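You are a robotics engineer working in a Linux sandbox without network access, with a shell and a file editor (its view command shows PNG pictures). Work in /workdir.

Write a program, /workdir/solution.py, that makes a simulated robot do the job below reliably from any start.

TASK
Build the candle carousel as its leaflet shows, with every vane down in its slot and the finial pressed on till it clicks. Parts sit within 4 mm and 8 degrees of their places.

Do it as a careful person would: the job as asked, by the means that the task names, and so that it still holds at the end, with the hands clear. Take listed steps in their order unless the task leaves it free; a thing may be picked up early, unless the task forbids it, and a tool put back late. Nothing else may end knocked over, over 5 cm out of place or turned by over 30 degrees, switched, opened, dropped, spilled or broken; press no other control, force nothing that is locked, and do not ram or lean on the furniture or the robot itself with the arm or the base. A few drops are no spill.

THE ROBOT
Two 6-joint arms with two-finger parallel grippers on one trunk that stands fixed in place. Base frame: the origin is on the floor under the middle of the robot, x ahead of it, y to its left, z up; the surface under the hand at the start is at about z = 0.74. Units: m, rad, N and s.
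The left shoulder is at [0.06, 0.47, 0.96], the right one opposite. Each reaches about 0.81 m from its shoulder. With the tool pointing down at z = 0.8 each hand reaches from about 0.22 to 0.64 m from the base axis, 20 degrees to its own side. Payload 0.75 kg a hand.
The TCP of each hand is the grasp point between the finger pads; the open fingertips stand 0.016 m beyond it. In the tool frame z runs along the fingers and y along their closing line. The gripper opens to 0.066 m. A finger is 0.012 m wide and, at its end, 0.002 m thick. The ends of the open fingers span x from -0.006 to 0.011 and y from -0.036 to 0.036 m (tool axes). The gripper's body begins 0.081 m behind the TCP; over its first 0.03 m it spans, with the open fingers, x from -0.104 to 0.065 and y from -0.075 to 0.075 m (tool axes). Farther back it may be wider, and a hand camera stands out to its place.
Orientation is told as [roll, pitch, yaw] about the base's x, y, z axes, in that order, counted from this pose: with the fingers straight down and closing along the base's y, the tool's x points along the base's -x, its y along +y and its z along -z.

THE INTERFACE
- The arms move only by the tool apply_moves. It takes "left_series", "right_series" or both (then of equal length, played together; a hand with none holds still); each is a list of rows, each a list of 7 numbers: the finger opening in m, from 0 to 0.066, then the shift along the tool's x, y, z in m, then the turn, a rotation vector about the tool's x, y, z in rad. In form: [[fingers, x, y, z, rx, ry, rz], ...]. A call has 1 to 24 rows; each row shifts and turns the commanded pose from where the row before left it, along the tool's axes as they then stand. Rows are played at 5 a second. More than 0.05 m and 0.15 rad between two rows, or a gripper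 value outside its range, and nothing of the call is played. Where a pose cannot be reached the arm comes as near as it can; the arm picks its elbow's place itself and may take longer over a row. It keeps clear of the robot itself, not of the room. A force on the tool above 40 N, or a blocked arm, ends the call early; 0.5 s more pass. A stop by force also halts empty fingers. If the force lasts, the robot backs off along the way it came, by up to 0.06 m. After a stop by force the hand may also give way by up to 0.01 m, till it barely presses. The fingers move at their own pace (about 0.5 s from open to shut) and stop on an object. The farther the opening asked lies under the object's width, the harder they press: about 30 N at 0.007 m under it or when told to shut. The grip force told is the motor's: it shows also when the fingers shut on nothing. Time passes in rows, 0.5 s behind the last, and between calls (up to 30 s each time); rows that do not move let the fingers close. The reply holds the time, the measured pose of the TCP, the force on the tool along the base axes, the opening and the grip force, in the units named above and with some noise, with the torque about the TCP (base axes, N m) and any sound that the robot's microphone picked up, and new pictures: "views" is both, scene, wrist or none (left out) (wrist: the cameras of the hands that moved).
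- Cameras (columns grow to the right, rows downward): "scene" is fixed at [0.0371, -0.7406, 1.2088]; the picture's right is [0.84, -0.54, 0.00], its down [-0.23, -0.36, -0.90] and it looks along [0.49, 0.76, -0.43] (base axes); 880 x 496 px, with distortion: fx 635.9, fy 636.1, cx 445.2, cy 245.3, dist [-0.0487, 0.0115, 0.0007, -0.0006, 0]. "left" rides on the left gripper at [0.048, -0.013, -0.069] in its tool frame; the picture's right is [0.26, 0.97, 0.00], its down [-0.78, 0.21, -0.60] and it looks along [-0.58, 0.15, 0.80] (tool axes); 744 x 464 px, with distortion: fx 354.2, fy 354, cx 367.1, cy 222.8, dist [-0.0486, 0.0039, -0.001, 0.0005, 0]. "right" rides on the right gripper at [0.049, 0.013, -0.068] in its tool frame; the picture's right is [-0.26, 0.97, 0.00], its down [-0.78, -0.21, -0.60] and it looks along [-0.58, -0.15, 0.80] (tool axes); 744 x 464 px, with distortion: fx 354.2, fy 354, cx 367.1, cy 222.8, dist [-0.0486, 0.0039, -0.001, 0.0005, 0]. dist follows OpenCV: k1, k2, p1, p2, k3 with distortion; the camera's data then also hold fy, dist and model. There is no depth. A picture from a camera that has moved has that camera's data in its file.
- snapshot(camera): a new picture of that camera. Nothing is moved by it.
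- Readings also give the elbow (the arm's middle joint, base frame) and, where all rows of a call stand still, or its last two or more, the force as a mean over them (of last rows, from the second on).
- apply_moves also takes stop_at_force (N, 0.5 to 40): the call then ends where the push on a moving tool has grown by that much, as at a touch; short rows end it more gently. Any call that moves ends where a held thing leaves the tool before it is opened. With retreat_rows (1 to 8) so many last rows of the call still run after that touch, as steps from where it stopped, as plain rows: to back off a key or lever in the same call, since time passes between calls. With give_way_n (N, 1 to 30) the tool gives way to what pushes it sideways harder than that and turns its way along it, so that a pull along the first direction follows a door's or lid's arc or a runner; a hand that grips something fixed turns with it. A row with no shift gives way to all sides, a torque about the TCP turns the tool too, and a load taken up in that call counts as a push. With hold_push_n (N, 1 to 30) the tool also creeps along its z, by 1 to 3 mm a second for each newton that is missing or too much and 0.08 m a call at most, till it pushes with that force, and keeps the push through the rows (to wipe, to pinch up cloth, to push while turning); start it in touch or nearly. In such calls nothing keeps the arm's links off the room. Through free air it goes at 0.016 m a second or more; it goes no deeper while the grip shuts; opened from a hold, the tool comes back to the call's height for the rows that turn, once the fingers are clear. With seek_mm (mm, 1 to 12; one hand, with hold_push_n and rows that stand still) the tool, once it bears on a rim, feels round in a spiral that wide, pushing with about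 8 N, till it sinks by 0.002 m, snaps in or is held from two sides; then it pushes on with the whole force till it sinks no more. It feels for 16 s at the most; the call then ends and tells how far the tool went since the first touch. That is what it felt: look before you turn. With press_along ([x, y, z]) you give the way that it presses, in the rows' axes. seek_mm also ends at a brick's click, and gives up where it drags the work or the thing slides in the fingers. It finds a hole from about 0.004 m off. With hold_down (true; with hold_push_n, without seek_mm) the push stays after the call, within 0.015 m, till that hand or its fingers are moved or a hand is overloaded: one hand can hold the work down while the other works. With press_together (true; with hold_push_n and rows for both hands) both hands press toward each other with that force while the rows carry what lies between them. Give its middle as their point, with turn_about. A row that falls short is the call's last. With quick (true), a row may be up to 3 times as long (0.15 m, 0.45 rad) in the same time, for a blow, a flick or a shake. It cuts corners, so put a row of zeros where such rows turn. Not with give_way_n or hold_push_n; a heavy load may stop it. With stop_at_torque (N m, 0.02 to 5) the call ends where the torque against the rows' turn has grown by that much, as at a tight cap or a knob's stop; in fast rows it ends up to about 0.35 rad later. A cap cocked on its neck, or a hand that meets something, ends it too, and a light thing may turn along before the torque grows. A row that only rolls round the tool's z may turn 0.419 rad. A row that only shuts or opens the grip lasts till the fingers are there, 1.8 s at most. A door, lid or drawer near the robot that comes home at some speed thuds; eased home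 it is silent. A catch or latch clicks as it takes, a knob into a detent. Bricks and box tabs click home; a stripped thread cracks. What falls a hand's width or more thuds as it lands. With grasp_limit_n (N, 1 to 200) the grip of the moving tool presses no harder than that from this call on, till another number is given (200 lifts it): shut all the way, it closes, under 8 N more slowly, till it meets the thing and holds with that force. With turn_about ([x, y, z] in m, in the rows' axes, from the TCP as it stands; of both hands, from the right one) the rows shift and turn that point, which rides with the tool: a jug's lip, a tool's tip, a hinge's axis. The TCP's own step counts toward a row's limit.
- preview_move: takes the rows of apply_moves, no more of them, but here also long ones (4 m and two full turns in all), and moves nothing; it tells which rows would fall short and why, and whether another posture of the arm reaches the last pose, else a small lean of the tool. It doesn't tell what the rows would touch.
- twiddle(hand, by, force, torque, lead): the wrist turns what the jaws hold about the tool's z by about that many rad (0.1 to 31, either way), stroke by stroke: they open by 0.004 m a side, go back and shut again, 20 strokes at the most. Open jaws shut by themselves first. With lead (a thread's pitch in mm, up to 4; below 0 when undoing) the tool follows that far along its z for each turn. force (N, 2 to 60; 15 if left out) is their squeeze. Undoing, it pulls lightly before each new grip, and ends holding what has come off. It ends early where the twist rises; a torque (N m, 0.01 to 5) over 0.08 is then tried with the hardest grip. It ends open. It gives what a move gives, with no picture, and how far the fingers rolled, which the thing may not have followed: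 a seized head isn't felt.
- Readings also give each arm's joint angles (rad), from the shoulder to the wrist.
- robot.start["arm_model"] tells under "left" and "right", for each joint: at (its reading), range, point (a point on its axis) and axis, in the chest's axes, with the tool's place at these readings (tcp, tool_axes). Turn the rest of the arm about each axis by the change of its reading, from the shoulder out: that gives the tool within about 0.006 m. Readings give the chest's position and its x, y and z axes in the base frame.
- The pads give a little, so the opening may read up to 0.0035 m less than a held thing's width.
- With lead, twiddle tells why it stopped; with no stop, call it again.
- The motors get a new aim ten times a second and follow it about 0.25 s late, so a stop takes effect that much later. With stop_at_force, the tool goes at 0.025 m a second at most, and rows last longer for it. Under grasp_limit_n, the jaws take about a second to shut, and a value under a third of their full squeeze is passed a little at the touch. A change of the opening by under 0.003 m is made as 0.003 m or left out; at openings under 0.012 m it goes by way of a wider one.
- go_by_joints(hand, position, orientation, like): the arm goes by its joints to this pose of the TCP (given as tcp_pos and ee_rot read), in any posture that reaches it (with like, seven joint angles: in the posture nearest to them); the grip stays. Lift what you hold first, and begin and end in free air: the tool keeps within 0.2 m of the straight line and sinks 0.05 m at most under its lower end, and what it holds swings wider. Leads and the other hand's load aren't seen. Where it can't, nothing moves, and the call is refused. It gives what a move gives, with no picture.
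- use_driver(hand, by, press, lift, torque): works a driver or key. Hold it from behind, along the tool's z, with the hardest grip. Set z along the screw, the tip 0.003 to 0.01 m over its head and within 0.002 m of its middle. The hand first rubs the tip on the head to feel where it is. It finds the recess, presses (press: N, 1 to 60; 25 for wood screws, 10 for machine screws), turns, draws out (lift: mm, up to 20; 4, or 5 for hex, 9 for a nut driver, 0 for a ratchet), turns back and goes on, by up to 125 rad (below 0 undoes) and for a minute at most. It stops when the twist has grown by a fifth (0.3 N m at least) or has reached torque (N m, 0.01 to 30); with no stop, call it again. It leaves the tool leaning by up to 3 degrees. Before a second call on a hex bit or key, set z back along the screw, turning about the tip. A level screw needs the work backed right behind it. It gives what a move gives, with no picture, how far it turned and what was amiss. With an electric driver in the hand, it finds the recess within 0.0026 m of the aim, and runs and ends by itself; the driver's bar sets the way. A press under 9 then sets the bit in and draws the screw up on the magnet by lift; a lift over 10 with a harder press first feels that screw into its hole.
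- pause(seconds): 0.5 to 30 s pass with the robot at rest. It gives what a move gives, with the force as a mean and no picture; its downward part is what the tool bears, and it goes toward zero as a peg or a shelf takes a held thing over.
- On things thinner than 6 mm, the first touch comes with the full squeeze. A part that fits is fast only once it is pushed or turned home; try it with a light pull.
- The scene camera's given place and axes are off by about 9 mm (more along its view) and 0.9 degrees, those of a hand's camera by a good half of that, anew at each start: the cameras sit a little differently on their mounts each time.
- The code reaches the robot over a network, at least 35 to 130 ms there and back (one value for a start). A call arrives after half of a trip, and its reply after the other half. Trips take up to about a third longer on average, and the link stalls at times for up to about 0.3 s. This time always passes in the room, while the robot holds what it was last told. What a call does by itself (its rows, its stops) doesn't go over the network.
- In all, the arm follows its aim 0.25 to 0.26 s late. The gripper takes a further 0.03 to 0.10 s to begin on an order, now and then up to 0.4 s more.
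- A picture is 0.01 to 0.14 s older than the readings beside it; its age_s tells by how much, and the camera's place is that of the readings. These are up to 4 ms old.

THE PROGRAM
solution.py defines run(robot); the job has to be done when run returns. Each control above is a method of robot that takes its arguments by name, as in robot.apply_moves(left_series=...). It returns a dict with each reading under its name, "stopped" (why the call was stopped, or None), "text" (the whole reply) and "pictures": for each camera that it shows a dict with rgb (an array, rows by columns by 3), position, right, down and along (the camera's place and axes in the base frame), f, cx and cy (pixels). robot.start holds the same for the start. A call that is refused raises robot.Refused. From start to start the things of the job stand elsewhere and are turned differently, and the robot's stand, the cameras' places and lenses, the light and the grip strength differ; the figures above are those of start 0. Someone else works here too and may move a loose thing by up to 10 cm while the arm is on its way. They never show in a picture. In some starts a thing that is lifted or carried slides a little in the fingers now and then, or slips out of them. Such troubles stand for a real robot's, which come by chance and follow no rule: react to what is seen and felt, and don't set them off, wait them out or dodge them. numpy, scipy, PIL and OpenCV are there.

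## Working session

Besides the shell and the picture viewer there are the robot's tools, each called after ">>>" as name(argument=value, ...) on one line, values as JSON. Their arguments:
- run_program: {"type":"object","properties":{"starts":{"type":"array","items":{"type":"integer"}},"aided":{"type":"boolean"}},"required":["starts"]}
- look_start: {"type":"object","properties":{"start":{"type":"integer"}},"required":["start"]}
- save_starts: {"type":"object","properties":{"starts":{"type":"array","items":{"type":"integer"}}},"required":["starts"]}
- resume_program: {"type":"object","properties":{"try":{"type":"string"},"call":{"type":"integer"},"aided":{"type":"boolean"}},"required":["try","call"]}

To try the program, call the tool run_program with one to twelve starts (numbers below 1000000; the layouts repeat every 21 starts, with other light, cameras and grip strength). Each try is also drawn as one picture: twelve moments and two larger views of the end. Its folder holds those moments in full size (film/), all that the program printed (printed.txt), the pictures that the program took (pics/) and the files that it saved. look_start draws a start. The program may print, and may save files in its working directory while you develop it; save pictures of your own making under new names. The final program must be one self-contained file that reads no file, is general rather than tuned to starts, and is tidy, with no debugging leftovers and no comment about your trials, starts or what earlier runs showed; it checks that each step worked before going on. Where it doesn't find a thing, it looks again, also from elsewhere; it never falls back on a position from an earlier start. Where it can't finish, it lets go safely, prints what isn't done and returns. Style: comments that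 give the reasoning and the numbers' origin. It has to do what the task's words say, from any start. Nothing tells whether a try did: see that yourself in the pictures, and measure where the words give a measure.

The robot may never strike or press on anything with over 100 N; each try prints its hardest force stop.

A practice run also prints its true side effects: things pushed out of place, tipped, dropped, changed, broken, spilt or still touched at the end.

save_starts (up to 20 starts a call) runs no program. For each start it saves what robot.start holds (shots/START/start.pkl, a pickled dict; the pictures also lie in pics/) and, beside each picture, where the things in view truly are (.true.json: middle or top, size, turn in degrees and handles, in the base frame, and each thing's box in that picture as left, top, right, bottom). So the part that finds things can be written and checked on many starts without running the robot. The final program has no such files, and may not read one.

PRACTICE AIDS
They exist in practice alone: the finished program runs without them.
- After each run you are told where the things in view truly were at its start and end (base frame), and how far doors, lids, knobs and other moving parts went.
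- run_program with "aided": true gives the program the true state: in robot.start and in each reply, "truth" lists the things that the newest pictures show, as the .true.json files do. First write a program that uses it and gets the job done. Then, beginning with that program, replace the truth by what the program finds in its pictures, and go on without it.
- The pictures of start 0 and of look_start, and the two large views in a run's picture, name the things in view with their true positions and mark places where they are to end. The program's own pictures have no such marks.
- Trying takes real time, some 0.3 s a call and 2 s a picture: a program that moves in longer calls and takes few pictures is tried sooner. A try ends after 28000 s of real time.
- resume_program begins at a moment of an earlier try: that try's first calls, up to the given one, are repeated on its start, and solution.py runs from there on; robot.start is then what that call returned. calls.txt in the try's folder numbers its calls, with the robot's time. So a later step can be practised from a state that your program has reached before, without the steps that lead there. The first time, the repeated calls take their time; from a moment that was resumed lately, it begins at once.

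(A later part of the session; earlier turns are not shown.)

```bash
cd /workdir; cat src/57_around.py src/56_kinds.py src/55_find.py
```

```text
# ---------------------------------------------------------------------------------------------
# What stands around the kit
# ---------------------------------------------------------------------------------------------

def block(x, y, z, T=np.eye(4)):
    """A box that is only there to be kept clear of (metres)."""
    return Body(Shape(Solid(WHITE, box(x, y, z) / MM, 50)), T)


def find_mat(views, base):
    """The blue rectangle on which the base stands: the pose of its top's middle, and half its sides."""
    xs, ys = np.arange(-.5, .5, 4 * MM), np.arange(-.7, .7, 4 * MM)
    P = base.T[:3, 3] + np.c_[(*grid(xs, ys), np.zeros(len(xs) * len(ys)))]
    blue, seen = np.zeros(len(P)), np.zeros(len(P))
    for view in views:
        uv = view.project(P)
        inside = view.contains(uv)
        colours = COLOUR_TABLE[colour_index(sample(view.smooth, uv[inside]))] / 255
        blue[inside] += colours[:, BLUE]
        seen[inside] += 1 - colours[:, BLACK]
    on_mat = (blue > .5 * seen + .3) | (norm(P - base.T[:3, 3]) < .13)
    patches = ndimage.label(ndimage.binary_opening(on_mat.reshape(len(xs), -1), np.ones((5, 5))))[0]
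    P = P[patches.ravel() == patches[len(xs) // 2, len(ys) // 2]]
    # The base stands square on the mat.
    T = pose(turn(2, wrap(heading(base.T[:3, 0]), np.pi)), base.T[:3, 3])
    low, high = np.percentile(apply(inv(T), P), (1, 99), axis=0)
    return T @ shift((low + high) / 2), *(high - low)[:2] / 1.96


def find_boards(cloud, table):
    """Flat things that lean on the table (the leaflets), as slabs round their features."""
    cloud, found = cloud[(abs(cloud[:, 2] - table - .17) < .15) & (norm(cloud[:, :2]) < 1.15)], []
    while len(cloud) > 15:
        a = DICE.choice(cloud, 4000)
        b, c = cloud[cKDTree(cloud).query(a, min(len(cloud), 120))[1][np.arange(len(a)), DICE.integers(
            1, min(len(cloud), 120), (2, len(a)))]]
        normals = unit(cross(b - a, c - a))
        near = (abs(cloud @ normals.T - (a * normals).sum(1)) < 2 * MM) & (abs(abs(normals[:, 2]) - .45) < .35)
        near &= cdist(cloud, a) < .3
        on = near[:, near.sum(0).argmax()]
        if on.sum() < 15:
            break
        for _ in range(4):
            middle = cloud[on].mean(0)
            out = np.linalg.svd(cloud[on] - middle, full_matrices=False)[2][2]
            on = (abs((cloud - middle) @ out) < 2.5 * MM) & (norm(cloud - middle) < .3)
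        out *= np.sign(out[2])
        side = unit(cross(EZ, out))
        T = pose(np.c_[side, cross(out, side), out], middle)
        P = apply(inv(T), cloud)
        low, high = np.percentile(P[on], (2, 98), axis=0)
        if out[2] < .8 and (high - low)[:2].min() > .05:
            # The print ends some 4 cm inside a board's edges.
            found.append(block((low[0] - .04, high[0] + .04), ((table - middle[2]) / T[2, 1], high[1] + .04), (-.01, 0), T))
        cloud = cloud[(abs(P[:, 2]) > .02) | (norm(P) > .3)]
    return found


def surroundings(mat, deep, wide, cloud):
    """What is known to be solid besides the kit; and the zones in which something may lie unseen,
    from the likeliest to the least likely."""
    # The mat is 8 mm thick. The arms stand on a plate that ends 0.16 m ahead and 0.12 m above the table.
    # Mat and table count as 1 mm lower than they are, since a fingertip may brush them.
    solid = [block((-deep, deep), (-wide, wide), (-.02, -1 * MM), mat), block((-1, 1), (-1, 1), (-.2, -9 * MM), mat),
             block((-.3, .16), (-.7, .7), (.5, .86))]
    solid += [block((-.1, .13), (y - .08, y + .08), (.8, 1.03)) for _, y, _ in SHOULDER.values()]
    # The robot may refuse to come within 2 cm of its plate, since it goes by its own readings.
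    zones = [block((-.3, .18), (-.7, .7), (.8, .885))]
    # Cups, cloths and the like begin about 4 cm from the mat's sides and are up to 8 cm high.
    for gap in (.1, .04):
        zones += [block((-deep, .6), (side * (wide + gap), side), (-.02, .075), mat) for side in (1, -1)]
        zones.append(block((deep + gap + .05, .6), (-1, 1), (-.02, .075), mat))
    return solid + find_boards(cloud, mat[2, 3] - 8 * MM), zones
def turned(height, axis, *degrees, x=0.):
    """Turns about an axis through a point at that height (mm) in a part."""
    centre = shift([x * MM, 0, height * MM])
    return list(centre @ turn(axis, np.array(degrees) * DEG) @ inv(centre))


# A vane may lie rolled any way round its blade, and with either end first.
VANE_LIKES = [flip @ roll for flip in turned(11.9, 2, 0, 180, x=41) for roll in turned(11.9, 0, *range(0, 360, 30))][1:]
KINDS = {kind.name: kind for kind in (
    Kind('base', BASE, 1, 2, turned(0, 2, 90), fixed=True),
    Kind('post', POST, 2, 0, turned(70, 0, 180)),
    Kind('taper', TAPER, 4, 0, turned(36, 0, 180)),
    Kind('taper rack', TAPER_RACK, 1, 2, fixed=True),
    Kind('vane rack', VANE_RACK, 2, 2, fixed=True),
    Kind('platter', PLATTER, 1, 3, turned(0, 2, 30, 60, 90)),
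    Kind('hub', HUB, 1, 6, turned(11, 2, 30) + turned(11, 0, 180)),
    Kind('beam', BEAM, 1, 2, turned(5, 1, 90)),
    Kind('tree', TREE, 3, 0, turned(28, 0, 180)),
    Kind('finial', FINIAL, 1, 0, turned(22, 0, 180)),
    Kind('vane', VANE, 6, 1, VANE_LIKES))}
# ---------------------------------------------------------------------------------------------
# Finding things: colours of several views meet in a volume, shapes are searched for in it, and
# the edges in the pictures decide
# ---------------------------------------------------------------------------------------------

TABLE = .74
DICE = np.random.default_rng(0)


class Kind:
    """A sort of thing. It is the same after 1 / `fold` of a turn about its z axis (0: after any
    turn); `likes` are the moves that colours alone may not tell apart."""

    def __init__(self, name, shape, count, fold, likes=(), fixed=False):
        self.name, self.shape, self.count, self.fold, self.fixed = name, shape, count, fold, fixed
        self.likes, self.turns = [np.eye(4), *likes], turn(2, np.linspace(0, 2 * np.pi, fold or 120, False))
        self.marks = shape.skin[spread_out(shape.skin[:, :3], 20), :3]
        # Probes want a colour just inside the shape, and not 6 mm outside. White is the table's too.
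        colours, areas = np.unique(shape.skin[shape.skin[:, 6] != WHITE, 6], return_counts=True)
        rows = []
        for colour, share in zip(colours, areas ** .5 / (areas ** .5).sum()):
            skin = shape.skin[shape.skin[:, 6] == colour]
            for depth, worth, count in ((-1 * MM, 1, 48), (6 * MM, -.7, 32)):
                P = skin[:, :3] + depth * skin[:, 3:6]
                P = P[shape.distance(P) > depth - 1 * MM]
                P = P[spread_out(P, int(count * share) + 4)]
                rows.append(np.c_[P, np.full((len(P), 2), (colour, worth * share / len(P)))])
        rows = np.vstack(rows)
        self.probes, self.colours, self.worths = rows[:, :3], rows[:, 3].astype(int), rows[:, 4]

    def alike(self, poses):
        """All the poses that look the same as the given ones."""
        return (np.reshape(poses, (-1, 1, 4, 4)) @ self.turns).reshape(-1, 4, 4)

    def spread(self, distance):
        """The spread of a pose whose points may all be off by about that distance."""
        squares = ((self.shape.corners - self.shape.middle) ** 2).mean(0)
        turns = np.minimum(distance / np.sqrt(squares.sum() - squares), .3)
        return np.r_[distance, distance, distance, turns * ((.02, .02, 1) if self.fixed else 1)]


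class Volume:
    """How well each cell of a box in the room agrees with each colour in the views."""

    STEP = 3 * MM

    def __init__(self, views, low, high, known, mat):
        self.mat = mat
        self.low, self.size = np.array(low), np.ceil((np.array(high) - low) / self.STEP).astype(int)
        self.agree = np.zeros((BLUE, *self.size), np.uint8)
        charts = [self.chart(view, known) for view in views]
        for layer in range(1, self.size[0] - 1, 8):
            cells = np.stack(grid(np.arange(layer, min(layer + 8, self.size[0] - 1)),
                                  *[np.arange(1, n - 1) for n in self.size[1:]]), -1)
            votes = np.zeros((len(cells), len(COLOURS)), np.int16)
            for view, chart in zip(views, charts):
                uv = view.project(self.low + self.STEP * cells)
                i = np.nonzero(view.contains(uv))[0]
                votes[i] += chart[(uv[i, 1] / 2 + .25).astype(int), (uv[i, 0] / 2 + .25).astype(int)]
                # Where mat or table show through in most views, there is nothing.
                alive = votes @ np.where(np.isin(COLOURS, (BLUE, WHITE)), 1, -1) < 1.8 * 255
                cells, votes = cells[alive], votes[alive]
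            # Another thing's colour tells less against a cell than mat or table: it may only hide it.
            against = (votes @ np.where(np.isin(COLOURS, (BLUE, WHITE)), 2, 1))[:, None] - votes + 1.5 * 255
            self.agree[(slice(None), *cells.T)] = (255. * votes / (votes + against)).T[:BLUE]
        # No part of the kit but the base makes a patch that is 8 cm wide.
        for colour in (RED, ORANGE, GREEN, CREAM, BRASS):
            patch = ndimage.grey_dilation(ndimage.grey_opening(self.agree[colour, :, :, :10].max(2), 27), 5)
            self.agree[colour] -= np.minimum(self.agree[colour], patch[..., None])
        for body in known:
            self.explain(body)

    @staticmethod
    def chart(view, known):
        """The chance of each colour at half the picture's size; none where a gripper is, and none of
        a known thing's main colour where that thing is."""
        chart = COLOUR_TABLE[colour_index(view.smooth)]
        chart = cv2.resize(chart, None, fx=.5, fy=.5, interpolation=cv2.INTER_AREA)
        for body in known:
            covered = np.zeros(chart.shape[:2], np.uint8)
            for uv in (view.project(apply(body.T, hull)) for hull in body.shape.hulls):
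                if view.contains(uv).any():
                    cv2.fillConvexPoly(covered, cv2.convexHull(np.int32(uv / 2 + .25)), 1)
            chart[cv2.dilate(covered, None) > 0, np.bincount(body.shape.skin[:, 6].astype(int)).argmax()] = 0
        rows, columns = (np.arange(n // 8) * 8 + 3.5 for n in view.size[::-1])
        eye = view.T[:3, 3]
        free = unhidden(eye + .6 * view.rays(np.stack(grid(rows, columns)[::-1], -1)), eye, view.grippers())
        free = ndimage.binary_erosion(free.reshape(len(rows), -1), border_value=1)
        return chart * cv2.resize(free.astype(np.uint8), chart.shape[1::-1], interpolation=cv2.INTER_NEAREST)[..., None]

    def cells(self, P):
        index = np.clip(((P - self.low) / self.STEP + .5).astype(int), 0, self.size - 1)
        return tuple(np.moveaxis(index, -1, 0))

    def explain(self, body):
        """Clear the cells that a found thing accounts for, and those that it screens from above."""
        P = apply(body.T, body.shape.corners)
        low, high = self.cells(P.min(0) - 12 * MM), self.cells(P.max(0) + 6 * MM)
        cells = np.stack(grid(*[np.arange(a, b + 1) for a, b in zip(low, high)]), -1)
        P, back = self.low + self.STEP * cells, inv(body.T)
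        cells = cells[np.minimum(*[body.shape.distance(apply(back, P + h * EZ)) for h in (0, 5 * MM)]) < 4 * MM]
        for colour in np.unique(body.shape.skin[:, 6]).astype(int):
            self.agree[(colour, *cells.T)] //= 4

    def score(self, kind, T):
        P = apply(T, kind.probes)
        # Things rest on the table, or on something low.
        afloat = np.maximum(P[:, kind.worths > 0, 2].min(1) - TABLE - .03, 0)
        # The kit keeps near the mat, while cloths and leaflets of like colours lie farther out.
        beyond = (abs(apply(inv(self.mat[0]), P.mean(1))[:, :2]) - self.mat[1:]).max(1) if self.mat else 0
        agreement = self.agree[(kind.colours, *self.cells(P))] @ kind.worths / 255
        return agreement * np.interp(beyond, (.02, .07), (1, .6)) - 15 * afloat

    def climb(self, kind, T, steps, stride):
        """Improve each of the poses by random steps; gives them with their scores, best first."""
        T, value, middle = T.copy(), self.score(kind, T), shift(kind.shape.middle)
        scale = kind.spread(stride)
        for _ in range(steps):
            move = DICE.normal(size=(len(T), 6)) * (DICE.random((len(T), 6)) < .5) * scale
            new = T @ middle @ twist(move) @ inv(middle)
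            gained = self.score(kind, new)
            T[gained >= value], value = new[gained >= value], np.maximum(gained, value)
        return T[np.argsort(-value)], np.sort(value)[::-1]

    def seeds(self, kind):
        """Random poses that put a probe on a cell of its colour; large patches get few of them."""
        pairs = [np.zeros((0, 6))]
        for colour in np.unique(kind.colours):
            hot = self.low + self.STEP * np.argwhere(self.agree[colour, :, :, :24] > 90)
            if len(hot):
                _, place, crowd = np.unique((hot[:, :2] // .04) @ [1, 1000], return_inverse=True, return_counts=True)
                chance, n = 1 / (crowd[place] + 150), 16000 // len(set(kind.colours))
                probes = kind.probes[(kind.colours == colour) & (kind.worths > 0)]
                pairs.append(np.c_[DICE.choice(hot, n, p=chance / chance.sum()), DICE.choice(probes, n)])
        pairs = np.vstack(pairs)
        R = turn(2, DICE.uniform(-np.pi, np.pi, len(pairs)))
        if len(pairs) and not kind.fixed:
            R[::3, :3, :3], R[1::3, :3, :3] = (Rotation.random(len(R[k::3]), DICE).as_matrix() for k in (0, 1))
        return shift(pairs[:, :3]) @ R @ shift(-pairs[:, 3:])

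    def propose(self, kind, count, avoid):
        """For so many places, the poses in which the kind's probes meet their colours best."""
        T = self.seeds(kind)
        if not len(T):
            return []
        for steps, stride, each, most in ((0, 0, 14, 900), (14, 5 * MM, 5, 300), (25, 3 * MM, 2, 90), (40, 1.5 * MM, 1, 60)):
            T, value = self.climb(kind, T, steps, stride)
            middles = apply(T, kind.shape.middle[None])[:, 0]
            place = (middles[:, :2] // max(.025, kind.shape.radius / 2)) @ [1, 1000]
            order = np.argsort(place, kind='stable')
            keep = np.sort(order[np.arange(len(T)) - np.searchsorted(place[order], place[order]) < each])[:most]
            T, value, middles = T[keep], value[keep], middles[keep]
        places, taken = [], list(avoid)
        for best in T[value > .12]:
            body = Body(kind.shape, best)
            if len(places) < count and all(overlap(body, other, 7 * MM) < .4 for other in taken):
                taken.append(body)
                likes = [self.climb(kind, np.array([best @ like] * 6), 25, 1.5 * MM) for like in kind.likes]
                likes.sort(key=lambda like: -like[1][0])
                places.append([poses[0] for poses, values in likes if values[0] > .55 * likes[0][1][0]])
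        return places


def best_views(views, P, count, scenery=()):
    """The views that show most of the points P, best from about 0.2 m and from different sides."""
    point, rated = P.mean(0), {}
    for view in sorted((v for v in views if v.contains(v.project(P), 4).any()), key=lambda v: norm(v.T[:3, 3] - point))[:24]:
        eye, far = view.T[:3, 3], norm(view.T[:3, 3] - point) / .2
        screens = view.grippers() + [(body.shape, body.pose(view.stances), -3 * MM) for body in scenery]
        shown = (view.contains(view.project(P), 4) & unhidden(P, eye, screens)).mean()
        if shown > .25:
            rated[view] = shown ** 2 * min(far, far ** -1.5)
    chosen = []
    while rated and len(chosen) < count:
        chosen.append(max(rated, key=rated.get))
        del rated[chosen[-1]]
        for view in rated:
            rated[view] *= min(.4 + angle_between(view.T[:3, 3] - point, chosen[-1].T[:3, 3] - point), 1)
    return chosen


def refine(views, kind, poses, scenery, off=4 * MM):
    """The body, started from each of the poses in turn, that the edges bear out best."""
    near = best_views(views, apply(poses[0], kind.marks), 6, scenery)

    def settled(T, views=near, reaches=(8, 8, 8)):
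        body = Body(kind.shape, T, kind=kind)
        for reach in reaches * (len(views) > 1):
            before = body.match
            fit(views, {body: kind.spread(off * reach / 8)}, scenery, reach)
            if body.match < max(.3, before + .04):
                break
        if apply(body.T, kind.shape.corners)[:, 2].min() < TABLE - 6 * MM:
            body.match, body.merit = body.match / 2, body.merit / 2
        return body

    def best_of(bodies, count=1):
        return sorted(bodies, key=lambda body: -body.merit)[:count]

    best, = best_of(map(settled, poses[:3]))
    for others in (poses, None):
        if best.match < .8 and (others or best.match > .4):
            rough = [settled(T, near[:3], (20,)) for T in others or best.T @ np.array(kind.likes)]
            best, = best_of([best] + [settled(body.T) for body in best_of(rough, 3)])
    if kind.name == 'hub':
        # Its outline is the same upside down; only the further edges of its slots tell the two apart.
        best = max(best, settled(best.T @ kind.likes[-1]), key=lambda body: body.evidence)
    return best


def overlap(a, b, margin=1.5 * MM):
    """The share of a's surface that lies in b, or within the margin of it."""
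    if norm(a.middle - b.middle) > a.shape.radius + b.shape.radius:
        return 0.
    return (b.shape.distance(apply(inv(b.T) @ a.T, a.shape.skin[::5, :3])) < margin).mean()


def find(volume, views, kind, count, known, least):
    """Up to `count` things of a kind that are not among the known ones, the clearest first."""
    found, tried, spent = [], [], [body for body in known if body.kind is kind]
    for needed in np.maximum((.8, .7, .66, .58), least):
        for poses in volume.propose(kind, count - len(found) + 1, spent) if len(found) < count else ():
            tried.append(refine(views, kind, poses, known + found))
            # A place that gave a middling match is worth another try; the others are done with.
            if not .35 < tried[-1].match < .7:
                spent += [tried[-1], Body(kind.shape, poses[0])]
        for body in sorted(tried, key=lambda body: -body.match):
            if (body.match > needed and body.points > 60 and len(found) < count
                    and all(overlap(body, other) < .35 for other in known + found)):
                found.append(body)
                volume.explain(body)
    return found
```

```bash
cd /workdir; cat src/50_fit.py src/35_parts.py
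```

```text
# ---------------------------------------------------------------------------------------------
# Fitting known shapes to the edges in pictures
# ---------------------------------------------------------------------------------------------

class Body:
    """A shape and its pose: in the room, or in the tool frame of the hand that holds it."""

    def __init__(self, shape, T, hand=None, kind=None):
        self.shape, self.T, self.hand, self.kind = shape, T, hand, kind
        self.match = self.merit = self.points = 0.

    @property
    def middle(self):
        return apply(self.T, self.shape.middle)

    @property
    def evidence(self):
        """Each border point that was found speaks for the pose, each other one against it."""
        return self.points * (self.match - .5)

    def pose(self, stances):
        return self.T if self.hand is None else stances[self.hand].T @ self.T


def sample(image, uv):
    """Bilinear values of an image at any array of pixel positions."""
    flat = uv.reshape(-1, 2).astype(np.float32)
    rows = np.concatenate([flat, np.zeros((-len(flat) % 1024 or 1024 * (not len(flat)), 2), np.float32)])
    values = cv2.remap(image, rows.reshape(-1, 1024, 2), None, cv2.INTER_LINEAR, borderMode=cv2.BORDER_REPLICATE)
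    return values.reshape((-1,) + image.shape[2:])[:len(flat)].reshape(uv.shape[:-1] + image.shape[2:])


def unhidden(P, eye, placed):
    """Which points the eye sees past the placed shapes, given as (shape, pose, margin)."""
    seen = np.ones(len(P), bool)
    if len(P):
        rays = P - eye
        towards = unit(rays.mean(0))
        cone, depth = angle_between(rays, towards).max(), norm(rays).max()
        for shape, T, margin in placed:
            middle = apply(T, shape.middle) - eye
            radius = shape.radius + max(margin, 0)
            if norm(middle) > radius and (norm(middle) - radius > depth or
                                          angle_between(middle, towards) > cone + np.arcsin(radius / norm(middle))):
                continue
            back = inv(T)
            seen[seen] = ~shape.hides(apply(back, P[seen]), apply(back, eye), margin)
    return seen


class Outline:
    """The edges of a placed shape that a view shows, as points with their normals in the picture."""

    def __init__(self, view, camera, shape, T, screens=(), spacing=3.):
        eye = camera[:3, 3]
        P, along, out, colour, border = shape.outline(apply(inv(T), eye))
        to_camera = inv(camera) @ T
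        C = apply(to_camera, P)
        uv = view.pixels(C)
        run = view.pixels(apply(to_camera, P + .1 * MM * along)) - uv
        normal = unit(run[:, ::-1] * [1, -1])
        normal *= np.sign(((view.pixels(apply(to_camera, P + .1 * MM * out)) - uv) * normal).sum(1) + 1e-12)[:, None]
        # Points lie about 1.5 mm apart on the shape; thin them out to the spacing in pixels.
        share = np.minimum(15 * norm(run) / spacing, 1) * view.contains(uv, 4) * (C[:, 2] > .01)
        keep = np.nonzero(np.diff(np.floor(np.cumsum(np.r_[.5, share]))) > 0)[0]
        keep = keep[unhidden(apply(T, P[keep]), eye, [(shape, T, -.12 * MM)])]
        self.in_picture = len(keep)
        keep = keep[unhidden(apply(T, P[keep]), eye, screens)]
        self.P, self.uv, self.normal = P[keep], uv[keep], normal[keep]
        self.colour, self.border = colour[keep].astype(int), border[keep]
        if shape is TREE and len(keep):
            # From above, a tier has the next one behind it; green on green shows no better than an inner edge.
            inside, beside = apply(inv(T), eye), self.P + .7 * MM * unit(out[keep])
            self.border &= ~shape.hides(beside + .06 * unit(beside - inside), inside)

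    def search(self, view, reach):
        """The three most likely edges across each point, within so many pixels."""
        s = np.arange(-2 * reach - 4, 2 * reach + 5) / 2
        line = self.uv[:, None] + s[:, None] * self.normal[:, None]
        side = self.normal[:, None, ::-1] * [1, -1]
        profile = np.mean([sample(view.smooth, line + k * side) for k in (-1, 0, 1)], 0)
        slope = norm(profile[:, 4:-2] - profile[:, 2:-4])
        before, peak, after = slope[:, :-2], slope[:, 1:-1], slope[:, 2:]
        weight = ((peak >= before) & (peak > after)) * np.maximum(peak - 2.5, 0) / (peak + 10)
        place = s[4:-4] + .25 * (after - before) / np.maximum(2 * peak - before - after, 1e-3)
        # A border has the shape's colour on its inner side, and mostly another one outside.
        alike = likeness(profile, self.colour[:, None])
        inside, outside = alike[:, :-8], alike[:, 8:]
        weight *= np.where(self.border[:, None], (.15 + .85 * inside) * (1 - .5 * outside),
                           .05 + .45 * np.maximum(inside, outside))
        best = np.argsort(-weight, 1)[:, :3]
        self.offsets, self.weights = np.take_along_axis(place, best, 1), np.take_along_axis(weight, best, 1)


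def fit(views, spreads, scenery=(), reach=6, anchor=None, riders=()):
    """Move bodies onto their edges in the views.

    `spreads` tells for each body how far off it may be, along and about its own axes (or gives
    the covariance). `riders` are pairs of a further body and the one that it helps to place;
    those in `scenery` only hide things. The arms are allowed the calibration's rest, except for
    the stance `anchor`: the result then holds for that arm as it stands. Each body gets `points`,
    the number of border points looked for, `match`, the share of them found, and `merit`, which
    also counts inner edges. Gives the fitted poses of bodies and stances."""
    leaders = {body: body for body in spreads} | dict(riders)
    bodies = list(leaders)
    stances = list(dict.fromkeys(v.stances[h] for v in views for h in [v.hand] + [b.hand for b in bodies] if h))
    slot = {item: slice(6 * k, 6 * k + 6) for k, item in enumerate([*spreads, *stances])}
    pairs = list(itertools.product(views, bodies))
    # Between the two arms more is left than between two stances of one.
    rests = [Calibration.REST * (1 if anchor is None else 0 if s is anchor else 1.5 if s.hand == anchor.hand else 5)
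             for s in stances]
    # Blur and glare make a thing look a little fatter or thinner; that is one more unknown for each view.
    spread = np.concatenate([np.zeros(6 * len(spreads))] + rests + [np.full(len(pairs), .25)]) + 1e-7
    x, prior = np.zeros(len(spread)), np.diag(spread ** -2)
    for body, given in spreads.items():
        prior[slot[body], slot[body]] = np.linalg.inv(np.diag(given ** 2 + 1e-14) if given.ndim == 1 else given)

    def poses():
        moves = twist(x[:6 * len(slot)].reshape(-1, 6))
        T = {item: item.T @ move for item, move in zip(slot, moves)}
        return T | {rider: T[leader] @ inv(leader.T) @ rider.T for rider, leader in riders}

    def placed(view, body, T):
        if body.hand is None:
            return T.get(body, body.T)
        holder = view.stances[body.hand]
        return T.get(holder, holder.T) @ T.get(body, body.T)

    rounds = [(r, (r / 1.5, r / 2, r / 3)) for r in (reach, reach // 2) if r > 4 + 2 * (r < reach)]
    rounds += [(4, (2.5, 1.8, 1.3)), (2, (1., .8, .7, .7))]
    for reach, widths in rounds:
        T, outlines = poses(), []
        for view, body in pairs:
            screens = view.grippers() + [(b.shape, placed(view, b, T), .4 * MM)
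                                         for b in dict.fromkeys(bodies + list(scenery)) if b is not body]
            outline = Outline(view, T[view.stances[view.hand]] @ view.eyes[view.hand], body.shape,
                              placed(view, body, T), screens)
            outline.search(view, reach)
            outlines.append(outline)
        for width in widths:
            T, H, g = poses(), prior, prior @ x
            for k, ((view, body), outline) in enumerate(zip(pairs, outlines), 6 * len(slot)):
                if not len(outline.P):
                    continue
                own = view.stances[view.hand]
                camera, at = T[own] @ view.eyes[view.hand], placed(view, body, T)
                P = apply(at, outline.P)
                C = apply(inv(camera), P)
                moved = ((view.pixels(C) - outline.uv) * outline.normal).sum(1) + x[k] * outline.border
                miss = moved[:, None] - outline.offsets
                likely = outline.weights * np.exp(-.5 * (miss / width) ** 2)
                outline.found = (outline.weights * (abs(miss) < 1.2)).max(1)
                share = likely / (likely.sum(1, keepdims=True) + .06)
                weight = share.sum(1)
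                miss = (share * miss).sum(1) / np.maximum(weight, 1e-9)
                pull = np.stack([((view.pixels(C + 1e-6 * e) - view.pixels(C)) * outline.normal).sum(1)
                                 for e in np.eye(3)], 1) * 1e6 @ camera[:3, :3].T
                J = np.zeros((len(P), len(x)))
                J[:, k] = outline.border
                movers = [(leaders[body], placed(view, leaders[body], T), 1), (own, T[own], -1)]
                if body.hand:
                    movers.append((view.stances[body.hand], T[view.stances[body.hand]], 1))
                for item, F, sign in movers:
                    J[:, slot[item]] += sign * np.c_[pull @ F[:3, :3], cross(P - F[:3, 3], pull) @ F[:3, :3]]
                weighted = J.T * weight / width ** 2
                H, g = H + weighted @ J, g + weighted @ miss
            x -= np.linalg.solve(H, g)
    T = poses()
    for body in bodies:
        found, border = np.hstack([np.zeros((2, 0))] + [[np.minimum(o.found / .22, 1), o.border]
                                                        for (_, b), o in zip(pairs, outlines) if b is body and len(o.P)])
        body.points, body.match = border.sum(), found @ border / max(border.sum(), 1)
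        body.merit = body.match + .15 * np.log(1 + found.sum())
    for body in spreads:
        body.T = T[body]
    return T
# ---------------------------------------------------------------------------------------------
# The kit and the gripper, in millimetres as measured in calibrated pictures. A part's z axis
# points up when it is mounted, and its origin is the middle of the face that it rests on then.
# ---------------------------------------------------------------------------------------------

def peg(radius, foot, top, at=(0, 0, 0), colour=CREAM):
    return Turned(colour, [(0, foot), (radius, foot), (radius, top - 2.1), (radius - 1.35, top), (0, top)], at, 1.2)


def slot_rim(T):
    return apply(T, np.array([[-4.9, -2.3, 0], [4.9, -2.3, 0], [4.9, 2.3, 0], [-4.9, 2.3, 0]]))


POST_PLACES = circle(82, 16, n=2, start=90 * DEG)
CUP_PLACES = circle(84, 18, n=4, start=45 * DEG)
TREE_PLACES = circle(36, 5, n=3)
SLOT_PLACES = turn(2, np.arange(6) * 60 * DEG) @ shift([17, 0, 22])

BASE = Shape(
    Turned(WALNUT, [(0, 0), (105.9, 0), (105.9, 12), (101.9, 16), (0, 16)], step=2),
    Turned(BRASS, [(0, 16), (8, 16), (8, 19), (0, 19)]), peg(2.8, 19, 42, colour=STEEL),
    *[peg(4.05, 16, 32, (x, y, 0)) for x, y, _ in POST_PLACES],
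    *[Turned(BRASS, [(0, 16), (15, 16), (15, 18), (9.6, 18), (9.6, 30), (6.7, 30), (6.7, 18)], (x, y, 0))
      for x, y, _ in CUP_PLACES])
PLATTER = Shape(
    Turned(WHITE, [(3, 5), (3, 0), (54, 0), (54, 5), (0, 5)]),
    Turned(ORANGE, [(0, 5), (9, 5), (9, 33.3), (4, 39.4), (0, 39.4)]),
    Turned(STEEL, [(0, 39.4), (3, 39.4), (3, 162), (1, 165), (0, 165)]),
    *[peg(2.95, 5, 15.2, (x, y, 0)) for x, y, _ in TREE_PLACES])
TREE = Shape(
    Turned(ORANGE, [(3.2, 8), (3.2, 0), (8.4, 0), (8.4, 12), (0, 12)]),
    Turned(GREEN, [(0, 12), (13, 12), (13, 20.8), (7.5, 27.9), (10.4, 27.9), (5, 39.9), (7.4, 39.9), (.6, 56), (0, 56)]))
POST = Shape(Turned(ORANGE, [
    (4.3, 10), (4.3, 0), (12, 0), (12, 17), (7, 23.7), (9.4, 33.3), (7.5, 49.6), (7.5, 99.8), (9.5, 110), (7, 117),
    (10, 121), (10, 125), (3.9, 125), (3.9, 137.1), (1.9, 140), (0, 140)]))
BEAM = Shape(
    Solid(WALNUT, box((-11, 11), (-95, 95), (0, 10))),
    *[Hole(WALNUT, circle(4.6, 10, (0, y))) for y in (-82, 0, 82)],
    *[Hole(WALNUT, circle(4.6, 0, (0, y))[::-1], -EZ) for y in (-82, 0, 82)])
TAPER = Shape(Turned(RED, [(0, 0), (6.4, 0), (6.4, 64), (2, 72), (0, 72)]))
HUB = Shape(
    Solid(RED, np.vstack([circle(31.2, z, n=6, start=30 * DEG) for z in (0, 22)])), peg(3, 22, 30),
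    *[Hole(RED, slot_rim(T)) for T in SLOT_PLACES])
BLADE = shift([0, 0, 11.9]) @ turn(0, 28 * DEG)
BLADE_OUTLINE = np.array([(11.2, 4.9), (71, 18.2), (75.6, 16.8), (85, 5.8), (86.7, 2)])
VANE = Shape(
    Solid(CREAM, box((-4.5, 13.7), (-3.1, 3.1), (0, 17.7))),
    Solid(CREAM, np.vstack([box((-4.65, 4.65), (-2.05, 2.05), (0, -11.5)), box((-3.5, 3.5), (-1, 1), (-13.1,))])),
    Solid(CREAM, apply(BLADE, np.vstack([box((x,), (-w, w), (-1.1, 1.1)) for x, w in BLADE_OUTLINE]))))
FINIAL = Shape(Turned(BRASS, [
    (3.3, 8), (3.3, 0), (7.1, 0), (7.1, 9), (5.2, 20), (9.1, 25.5), (9.1, 34.4), (3.3, 39.4), (.4, 48.2), (0, 48.2)],
    step=1.2))
VANE_RACK = Shape(Solid(ORANGE, box((-12, 12), (-90, 90), (0, 16)), 2))
TAPER_RACK = Shape(Solid(ORANGE, box((-15, 15), (-95, 95), (0, 14)), 2))

# One finger when shut. Its inner face leans away from the tip by 0.1 mm for each mm.
FINGER_TIP = box((-2, 8), (0, 1.5), (16,))
FINGER_MIDDLE = box((-19, 16.9), (4.7, 22.1), (-30,))
FINGER_ROOT = np.vstack([box((-28, 30), (6, 29), (-52,)), box((-23, 23), (5, 30), (-74,))])
FINGERS = [Shape(Solid(BLACK, np.vstack([FINGER_TIP, FINGER_MIDDLE]) * [1, side, 1]),
                 Solid(BLACK, np.vstack([FINGER_MIDDLE, FINGER_ROOT]) * [1, side, 1], 3)) for side in (1, -1)]
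# Rail, motor, bracket, its case, wrist; the hand camera comes last, as it doesn't hide its own view.
PALM_BOXES = [((-39, 26), (-77, 77), (-100, -72)), ((-42, 20), (-46, 46), (-138, -100)),
              ((-70, -42), (-24, 24), (-138, -114)), ((-118, -70), (-26, 26), (-139, -92)),
              ((-27, 27), (-27, 27), (-228, -138)), ((26, 66), (-30, 30), (-94, -64))]
PALM = Shape(*[Solid(BLACK, box(*b), 4) for b in PALM_BOXES], feelers=512)
# Upper arm and forearm, in the frames after the second and third joint.
LINKS = {1: Shape(Solid(BLACK, box((-25, 80), (-45, 45), (170, 325)), 8), feelers=128),
         2: Shape(Solid(BLACK, box((-25, 25), (-35, 35), (-25, 290)), 8), feelers=128)}


def finger_poses(T, opening):
    return [(finger, T @ shift(np.multiply.outer(opening, side / 2 * EY))) for finger, side in zip(FINGERS, (1, -1))]
```

```bash
cd /workdir; cat src/75_grips.py src/80_plan.py
```

```text
# ---------------------------------------------------------------------------------------------
# Ways to hold the parts
# ---------------------------------------------------------------------------------------------

BACK_OFF = 25 * MM    # how far the open fingers come and go along their own length
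PADS = np.array([3, 0, 10]) * MM   # where the pads meet a part, in the tool frame


def resemblance(A, B):
    """1 for equal tool poses, falling to 0 at about 23 mm or 35 degrees between them."""
    return np.maximum(1 - norm(norm((A - B)[..., :3, :] * (1, 0, 1, 30))) / .7, 0)


class Grips:
    """Poses of the tool in a part's frame: `G` as it holds the part and `open_at` before the fingers
    shut. Each has the width between the pads, the opening with which they come, and a cost."""

    def __init__(self, G, open_at, width, opening, cost):
        self.G, self.open_at, self.width, self.opening, self.cost = G, open_at, width, opening, cost

    @classmethod
    def of(cls, G, width, cost=0.):
        G = np.reshape(G, (-1, 4, 4))
        width, cost = (np.broadcast_to(a, len(G)) for a in (width, cost))
        # Openings under 12 mm are not set directly; 4 mm a side are well beyond the arm's scatter.
        return cls(G, G, width, np.clip(width + 8 * MM, 13 * MM, OPEN), cost)

    @classmethod
    def joined(cls, sets):
        return cls(*map(np.concatenate, zip(*[vars(grips).values() for grips in sets])))

    def __len__(self):
        return len(self.G)

    def __getitem__(self, index):
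        return Grips(*[a[np.atleast_1d(index)] for a in vars(self).values()])

    def turned(self, turns):
        """Each grip after each of the turns of the part."""
        return Grips(*[(turns @ a[:, None]).reshape(-1, 4, 4) if a.ndim > 1 else a.repeat(len(turns))
                       for a in vars(self).values()])

    def widened(self, by):
        return Grips(self.G, self.open_at, self.width, np.minimum(self.opening + by, OPEN), self.cost)

    def priced(self, cost):
        return Grips(self.G, self.open_at, self.width, self.opening, np.minimum(cost, NEVER))

    def best(self, count):
        """The cheapest ones, but not many that are alike."""
        chosen, costs = [], self.cost.copy()
        while len(chosen) < count and costs.min(initial=NEVER) < NEVER:
            chosen.append(costs.argmin())
            costs = np.maximum(costs, self.cost + 3 * resemblance(self.G, self.G[chosen[-1]]))
            costs[chosen] = NEVER
        return self[np.array(chosen, int)]

    def room(self, shape):
        """How near the part comes to the open fingers on their way in."""
        part = Solids([(shape, np.eye(4))])
        return np.min([part.least_gap(gripper_parts(self.open_at @ shift(-back * BACK_OFF * EZ), self.opening))
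                       for back in (0, .5, 1)], 0)

    def skewed(self, count):
        """Grips that come up to 35 degrees askew; a light part swings into line as the pads shut."""
        grips = self[DICE.integers(len(self), size=count)]
        skews = unit(DICE.normal(size=(count, 3)) * (1, .5, 1)) * DICE.uniform(8, 35, (count, 1)) * DEG
        grips.open_at = grips.G @ shift(PADS) @ pose(rotation(skews), np.zeros(3)) @ shift(-PADS)
        grips.opening = np.minimum(grips.opening + DICE.uniform(.005, .03, count) * norm(skews), OPEN)
        grips.cost = grips.cost + .5 + 8 * norm(skews) ** 2
        return grips


def pinches(point, width, cost, T=np.eye(4), sides=(0,), depths=(9,), step=7.5):
    """Grips that close on a point (mm) along the y axis of T, coming from all round that axis;
    `depths` are the point's z in the tool frame, where the fingers end at 16."""
    roll, side, depth = grid(np.arange(0, 360, step) * DEG, np.array(sides) * DEG, depths)
    G = shift(np.array(point) * MM) @ T @ turn(1, roll) @ turn(2, side) @ shift(-np.outer(depth, MM * EZ) - PADS * EX)
    return Grips.of(G, width * MM, cost + .15 * (depth - 9))


def grips_on(shape, *spots):
    """Those of the pinches in which nothing but the pads comes near the part, even if they go 2 mm too deep."""
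    grips, part = Grips.joined(spots), Solids([(shape, np.eye(4))])
    touch = np.minimum(*[part.least_gap(gripper_parts(grips.G @ shift(deeper * EZ), grips.width)) for deeper in (0, 2 * MM)])
    return grips[(grips.room(shape) > .9 * MM) & (touch > -.4 * MM)]


BOTH = (0, 180)
ON_BLADE = pose(BLADE @ turn(0, 90 * DEG), np.zeros(3))
GRIPS = {
    'platter': grips_on(PLATTER, *[pinches((0, 0, z), 6, cost, turn(2, a * DEG), step=15)
                                   for z, cost in ((100, 0), (70, .2), (140, .6)) for a in range(0, 120, 15)]),
    'tree': grips_on(TREE, pinches((0, 0, 16.5), 26, 0, depths=(9, 12)), pinches((0, 0, 4.5), 16.8, 1, depths=(11.5,)),
                     pinches((0, 0, 28.5), 20.8, 2.5, depths=(11,)), pinches((0, 0, 40.5), 14.8, 3, depths=(11,))),
    'post': grips_on(POST, pinches((0, 0, 88), 15, .1), pinches((0, 0, 60), 15, 0), pinches((0, 0, 10), 24, 1)),
    'beam': grips_on(BEAM, *[pinches((0, y, 5), 22, y / 40, turn(2, 90 * DEG), BOTH, (11, 13)) for y in (0, 25, 50)]),
    'taper': grips_on(TAPER, *[pinches((0, 0, z), 12.8, cost, depths=(9, 12)) for z, cost in ((54, 0), (60, .4), (32, .1), (10, 1))]),
    'hub': grips_on(HUB, pinches((0, 0, 12), 54, 0, turn(2, 90 * DEG), BOTH)),
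    'vane': grips_on(VANE, *[pinches((x, 0, 10.5), 6.2, cost, sides=BOTH, depths=(9.5, 12)) for x, cost in ((2.5, 0), (5, .5))],
                     pinches((0, 0, -6.5), 4.1, 1.5, sides=BOTH, depths=(11,), step=15),
                     pinches((8.5, 0, 8.85), 17.7, 1.5, turn(0, 90 * DEG), BOTH, (13,), 15),
                     *[pinches((x, 0, 11.9), 2.2, x / 60, ON_BLADE, BOTH, (11,)) for x in (32, 50, 68)]),
    'finial': grips_on(FINIAL, pinches((0, 0, 30), 18.2, 0, depths=(10, 12.5)), pinches((0, 0, 5), 14.2, .5, depths=(12,))),
}
# More ways to get a vane off the table: by its blade's rim, by its block lengthwise, or from edge to edge.
RIM_GRIPS = grips_on(VANE, pinches((4.6, 0, 3), 18.2, 1.5, turn(2, 90 * DEG), BOTH, (11, 13), 15), *[
    pinches(apply(BLADE, np.array([x, side * y, 0])), 2.2, 1.5, ON_BLADE, BOTH, (11,), 15)
    for x, y in ((40, 5), (56, 8), (70, 11), (80, 0)) for side in {1, -np.sign(y) or 1}])
EDGE_GRIPS = grips_on(VANE, *[pinches((x, 0, 11.9), 2 * np.interp(x + 5, *BLADE_OUTLINE.T), 2, pose(BLADE, np.zeros(3)),
                                      BOTH, (11, 13.5), 15) for x in (24, 40, 56, 66)])
# ---------------------------------------------------------------------------------------------
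# Planning: which hand takes a part how, and whether it has to change hands on its way
# ---------------------------------------------------------------------------------------------

LIFT = 30 * MM     # a part is lifted straight up by this much
HOVER = 12 * MM    # and brought to this height above what it goes onto
HANDOVER = 3.      # the cost of changing hands


def holding(solids, arm, grips, poses, rise, brush=0.):
    """The grips, priced with the least cost of holding a part in one of the poses (coming or
    going with open fingers, and rising or sinking with the part); and the tool's poses then.
    The poses are the same for all grips, or one row of them for each."""
    T = poses @ grips.open_at[:, None]
    steps = [(0, 0), (0, 1), (1, 0), (.5, 0), (0, .5)]

    def posture(T, back, up):
        return inverse(arm.hand, shift(up * rise * EZ) @ T @ shift(-back * BACK_OFF * EZ))

    # The postures are judged first; a wrist that lies this low would put the palm into the table.
    costs = np.where(T[..., 2, 3] - .1 * T[..., 2, 2] > TABLE + .04, 0, NEVER)
    for back, up in steps[:3]:
        alive = costs < NEVER
        q = posture(T[alive], back, up)
        if back == up:
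            there = np.zeros(costs.shape + (6,))
            there[alive] = q
        costs[alive] = np.maximum(costs[alive], awkwardness(arm, q) + NEVER * (abs(q - there[alive]).max(1) > .7))
    # Then the clearances, for each grip only as long as it may still gain by another pose.
    order, totals = np.argsort(costs, 1), np.full(costs.shape, NEVER)
    for some in np.split(order, (2, 6, 16), axis=1):
        i, j = np.nonzero(np.take_along_axis(costs, some, 1) < totals.min(1, keepdims=True) - .3)
        j, gaps = some[i, j], np.full(len(i), ROOMY)
        for back, up in steps:
            opening = (grips.width if up else grips.opening)[i]
            gaps = np.minimum(gaps, solids.least_gap(arm_parts(arm.hand, posture(T[i, j], back, up), opening)))
            i, j, gaps = (a[tightness(gaps, brush) < NEVER] for a in (i, j, gaps))
        totals[i, j] = costs[i, j] + tightness(gaps, brush)
    return grips.priced(grips.cost + totals.min(1)), T[np.arange(len(T)), totals.argmin(1)]


def pair_costs(held, grips):
    """The cost of coming into each of the grips while the other hand has the part in `held`."""
    D = inv(held.G[0]) @ grips.G
    # The hands need room for their bodies; so they have to come from different sides.
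    apart = np.arccos(np.clip(D[:, 2, 2], -1, 1))
    alive, gaps = np.nonzero(apart > 55 * DEG)[0], np.full(len(grips), ROOMY)
    giver = Solids((shape, T) for opening, back in ((held.width, 0), (held.opening, 0), (held.opening, BACK_OFF))
                   for shape, T, _ in gripper_parts(shift(-back * EZ), opening[0]))
    for back in (0, BACK_OFF):
        parts = gripper_parts(D[alive] @ shift(-back * EZ), grips.opening[alive])
        gaps[alive] = np.minimum(gaps[alive], giver.least_gap(parts[::-1]))
        alive = alive[gaps[alive] > 2 * MM]
    costs = np.full(len(grips), NEVER)
    costs[alive] = tightness(gaps[alive] - 1.2 * MM) + grips.cost[alive] + held.cost[0] + HANDOVER
    return costs


class Route:
    """Plans the way of one part to one of the seats, past solids among which it isn't counted.
    Tool poses like the `shunned` ones, in which something has gone wrong, cost more. The table ends
    about at x = `edge`."""

    def __init__(self, arms, kind, solids, seats, depth, shunned, edge):
        self.arms, self.kind, self.solids, self.seats, self.rise = arms, kind, solids, seats, depth + HOVER
        self.shunned, self.edge = shunned, edge
        self.turns = kind.turns[::1 if kind.fold else 8]
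        self.grips, self.known_ends, self.known_stands = GRIPS[kind.name], {}, {}

    def holding(self, hand, grips, *where):
        grips, T = holding(self.solids, self.arms[hand], grips, *where)
        return grips.priced(grips.cost + sum(2 * resemblance(T, S) for S in self.shunned)), T

    def picks(self, hand, part, skewed):
        """The best grips in which a hand can take the part up."""
        grips, poses = Grips.joined([self.grips] + [RIM_GRIPS] * (part.shape is VANE)), self.kind.alike(part.T)
        found = [self.holding(hand, Grips.joined([grips] + [EDGE_GRIPS] * (part.shape is VANE)), poses, LIFT)[0]]
        # What stands in a rack or on a peg cannot swing into line, and would jam.
        for _ in range(4 * (skewed and not (part.shape in (VANE, TAPER, POST) and part.T[2, 2] > .97))):
            tried = self.holding(hand, grips.skewed(20000), DICE.choice(poses, (20000, 1)), LIFT)[0]
            tried = tried[np.argsort(tried.cost)[:np.clip((tried.cost < NEVER).sum(), 1, 2000)]]
            found.append(tried.priced(tried.cost + NEVER * (tried.room(part.shape) < 2 * MM)))
            if found[-1].cost.min() < 3.5 or tried.cost.min() >= NEVER:
                break
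        return Grips.joined(found).best(100)

    def tool_for(self, hand, grip, part):
        return self.holding(hand, grip, self.kind.alike(part.T), LIFT)[1][0]

    def mounting(self, hand, grips):
        # A cup behind the frame may lie at the end of the reach; there a finger may brush a post, which stands firm.
        return self.holding(hand, Grips.of(grips.G, grips.width, grips.cost), self.kind.alike(self.seats), self.rise,
                            3.5 * MM * (self.kind.shape is TAPER))

    def ends(self, hand):
        """The best grips in which a hand can mount the part."""
        if hand not in self.known_ends:
            self.known_ends[hand] = self.mounting(hand, self.grips)[0].best(24)
        return self.known_ends[hand]

    def stands(self, hand):
        """Random tool poses in which a hand can hold out a part to the other one, with their costs."""
        if hand not in self.known_stands:
            side, n = np.sign(SHOULDER[hand][1]), 12000
            T = shift(DICE.uniform((self.edge + .06, -.22, .84), (.56, .22, 1.12), (n, 3))) @ tool_turn(
                side * DICE.uniform(-2.4, .3, n), np.arccos(DICE.uniform(-.6, 1, n)), DICE.uniform(-np.pi, np.pi, n))
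            q, away = inverse(hand, T), inverse(hand, T @ shift(-BACK_OFF * EZ))
            # What slips from a low hold, well away from the table's edge, stays on the table.
            costs = (awkwardness(self.arms[hand], np.array([q, away])).max(0) + 4 * (T[:, 2, 3] - .84)
                     + 12 * np.maximum(self.edge + .14 - T[:, 0, 3], 0))
            good = np.nonzero(costs < 2.5)[0]
            self.known_stands[hand] = T[good], costs[good]
        return self.known_stands[hand]

    def meeting(self, hand, held, taken):
        """The cost and the giver's tool pose for passing the part from one grip into another."""
        T, costs = self.stands(hand)
        U = T @ inv(held.G[0]) @ taken.G[0]
        q, p = inverse(hand, T), [inverse(OTHER[hand], U @ shift(-back * EZ)) for back in (0, BACK_OFF)]
        costs = costs + awkwardness(self.arms[OTHER[hand]], np.array(p)).max(0) + NEVER * (abs(p[0] - p[1]).max(1) > .5)
        order = np.argsort(costs)[:40]
        order = order[costs[order] < NEVER]
        load = Body(self.kind.shape, inv(held.G[0]))
        order = order[self.solids.least_gap(arm_parts(hand, q[order], held.opening[0], load)) >= ROOMY]
        order = order[self.solids.least_gap(arm_parts(OTHER[hand], p[0][order], taken.opening[0])) >= ROOMY]
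        for k in order[:4]:
            giver, taker = arm_parts(hand, q[k], 0.), arm_parts(OTHER[hand], np.array(p)[:, k], 0.)
            if min(Solids(part[:2] for part in giver[3:]).least_gap(taker).min(),
                   Solids(part[:2] for part in giver).least_gap(taker[3:]).min()) >= ROOMY:
                return costs[k], T[k]
        return NEVER, None

    def by_one_handover(self, hand, held):
        """Chains of grips with their costs, leaving out that of the meetings."""
        ends = self.ends(OTHER[hand]).turned(self.turns)
        costs = np.array([pair_costs(held[a], ends) for a in range(len(held))])
        for a, b in zip(*np.unravel_index(np.argsort(costs, None), costs.shape)):
            yield costs[a, b], (held[a], ends[b])

    def by_two_handovers(self, hand, held):
        turns, ends = self.turns, self.ends(hand).best(8)
        relay = self.grips.best(150 if self.kind.fold else 50).turned(turns)
        if len(ends):
            first, second = (np.array([pair_costs(grips[k], relay) for k in range(len(grips))]) for grips in (held, ends))
            first, second = (costs.reshape(len(costs), -1, len(turns)).swapaxes(0, 1) for costs in (first, second))
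            total = first.min((1, 2)) + second.min((1, 2))
            for c in np.argsort(total):
                (a, s), (b, t) = (np.unravel_index(costs[c].argmin(), costs.shape[1:]) for costs in (first, second))
                last = ends[b].turned(turns[None, s] @ inv(turns[t]))
                yield total[c], (held[a], relay[c * len(turns) + s], last)

    def plan(self, sources):
        """The cheapest way on from the grips that each hand has or can get.

        Gives the cost, the hand, its chain of grips and the giver's tool pose at the first handover."""
        best = NEVER, None, (), None
        for hand, held in sources.items():
            direct = held.priced(self.mounting(hand, held)[0].cost).best(1)
            if len(direct) and direct.cost[0] < best[0]:
                best = direct.cost[0], hand, (direct,), None
        for count, chains, most in ((1, self.by_one_handover, 16), (2, self.by_two_handovers, 8)):
            for hand, held in sources.items():
                if len(held) and held.cost.min() + count * (HANDOVER + 1) < best[0]:
                    for cost, chain in itertools.islice(chains(hand, held.best(most)), 60):
                        if cost + count >= best[0]:
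                            break
                        meetings = []
                        for giver, a, b in zip((hand, OTHER[hand]), chain, chain[1:]):
                            if cost < best[0]:
                                meetings.append(self.meeting(giver, a, b))
                                cost += meetings[-1][0]
                        if cost < best[0]:
                            best = cost, hand, chain, meetings[0][1]
        return best
```

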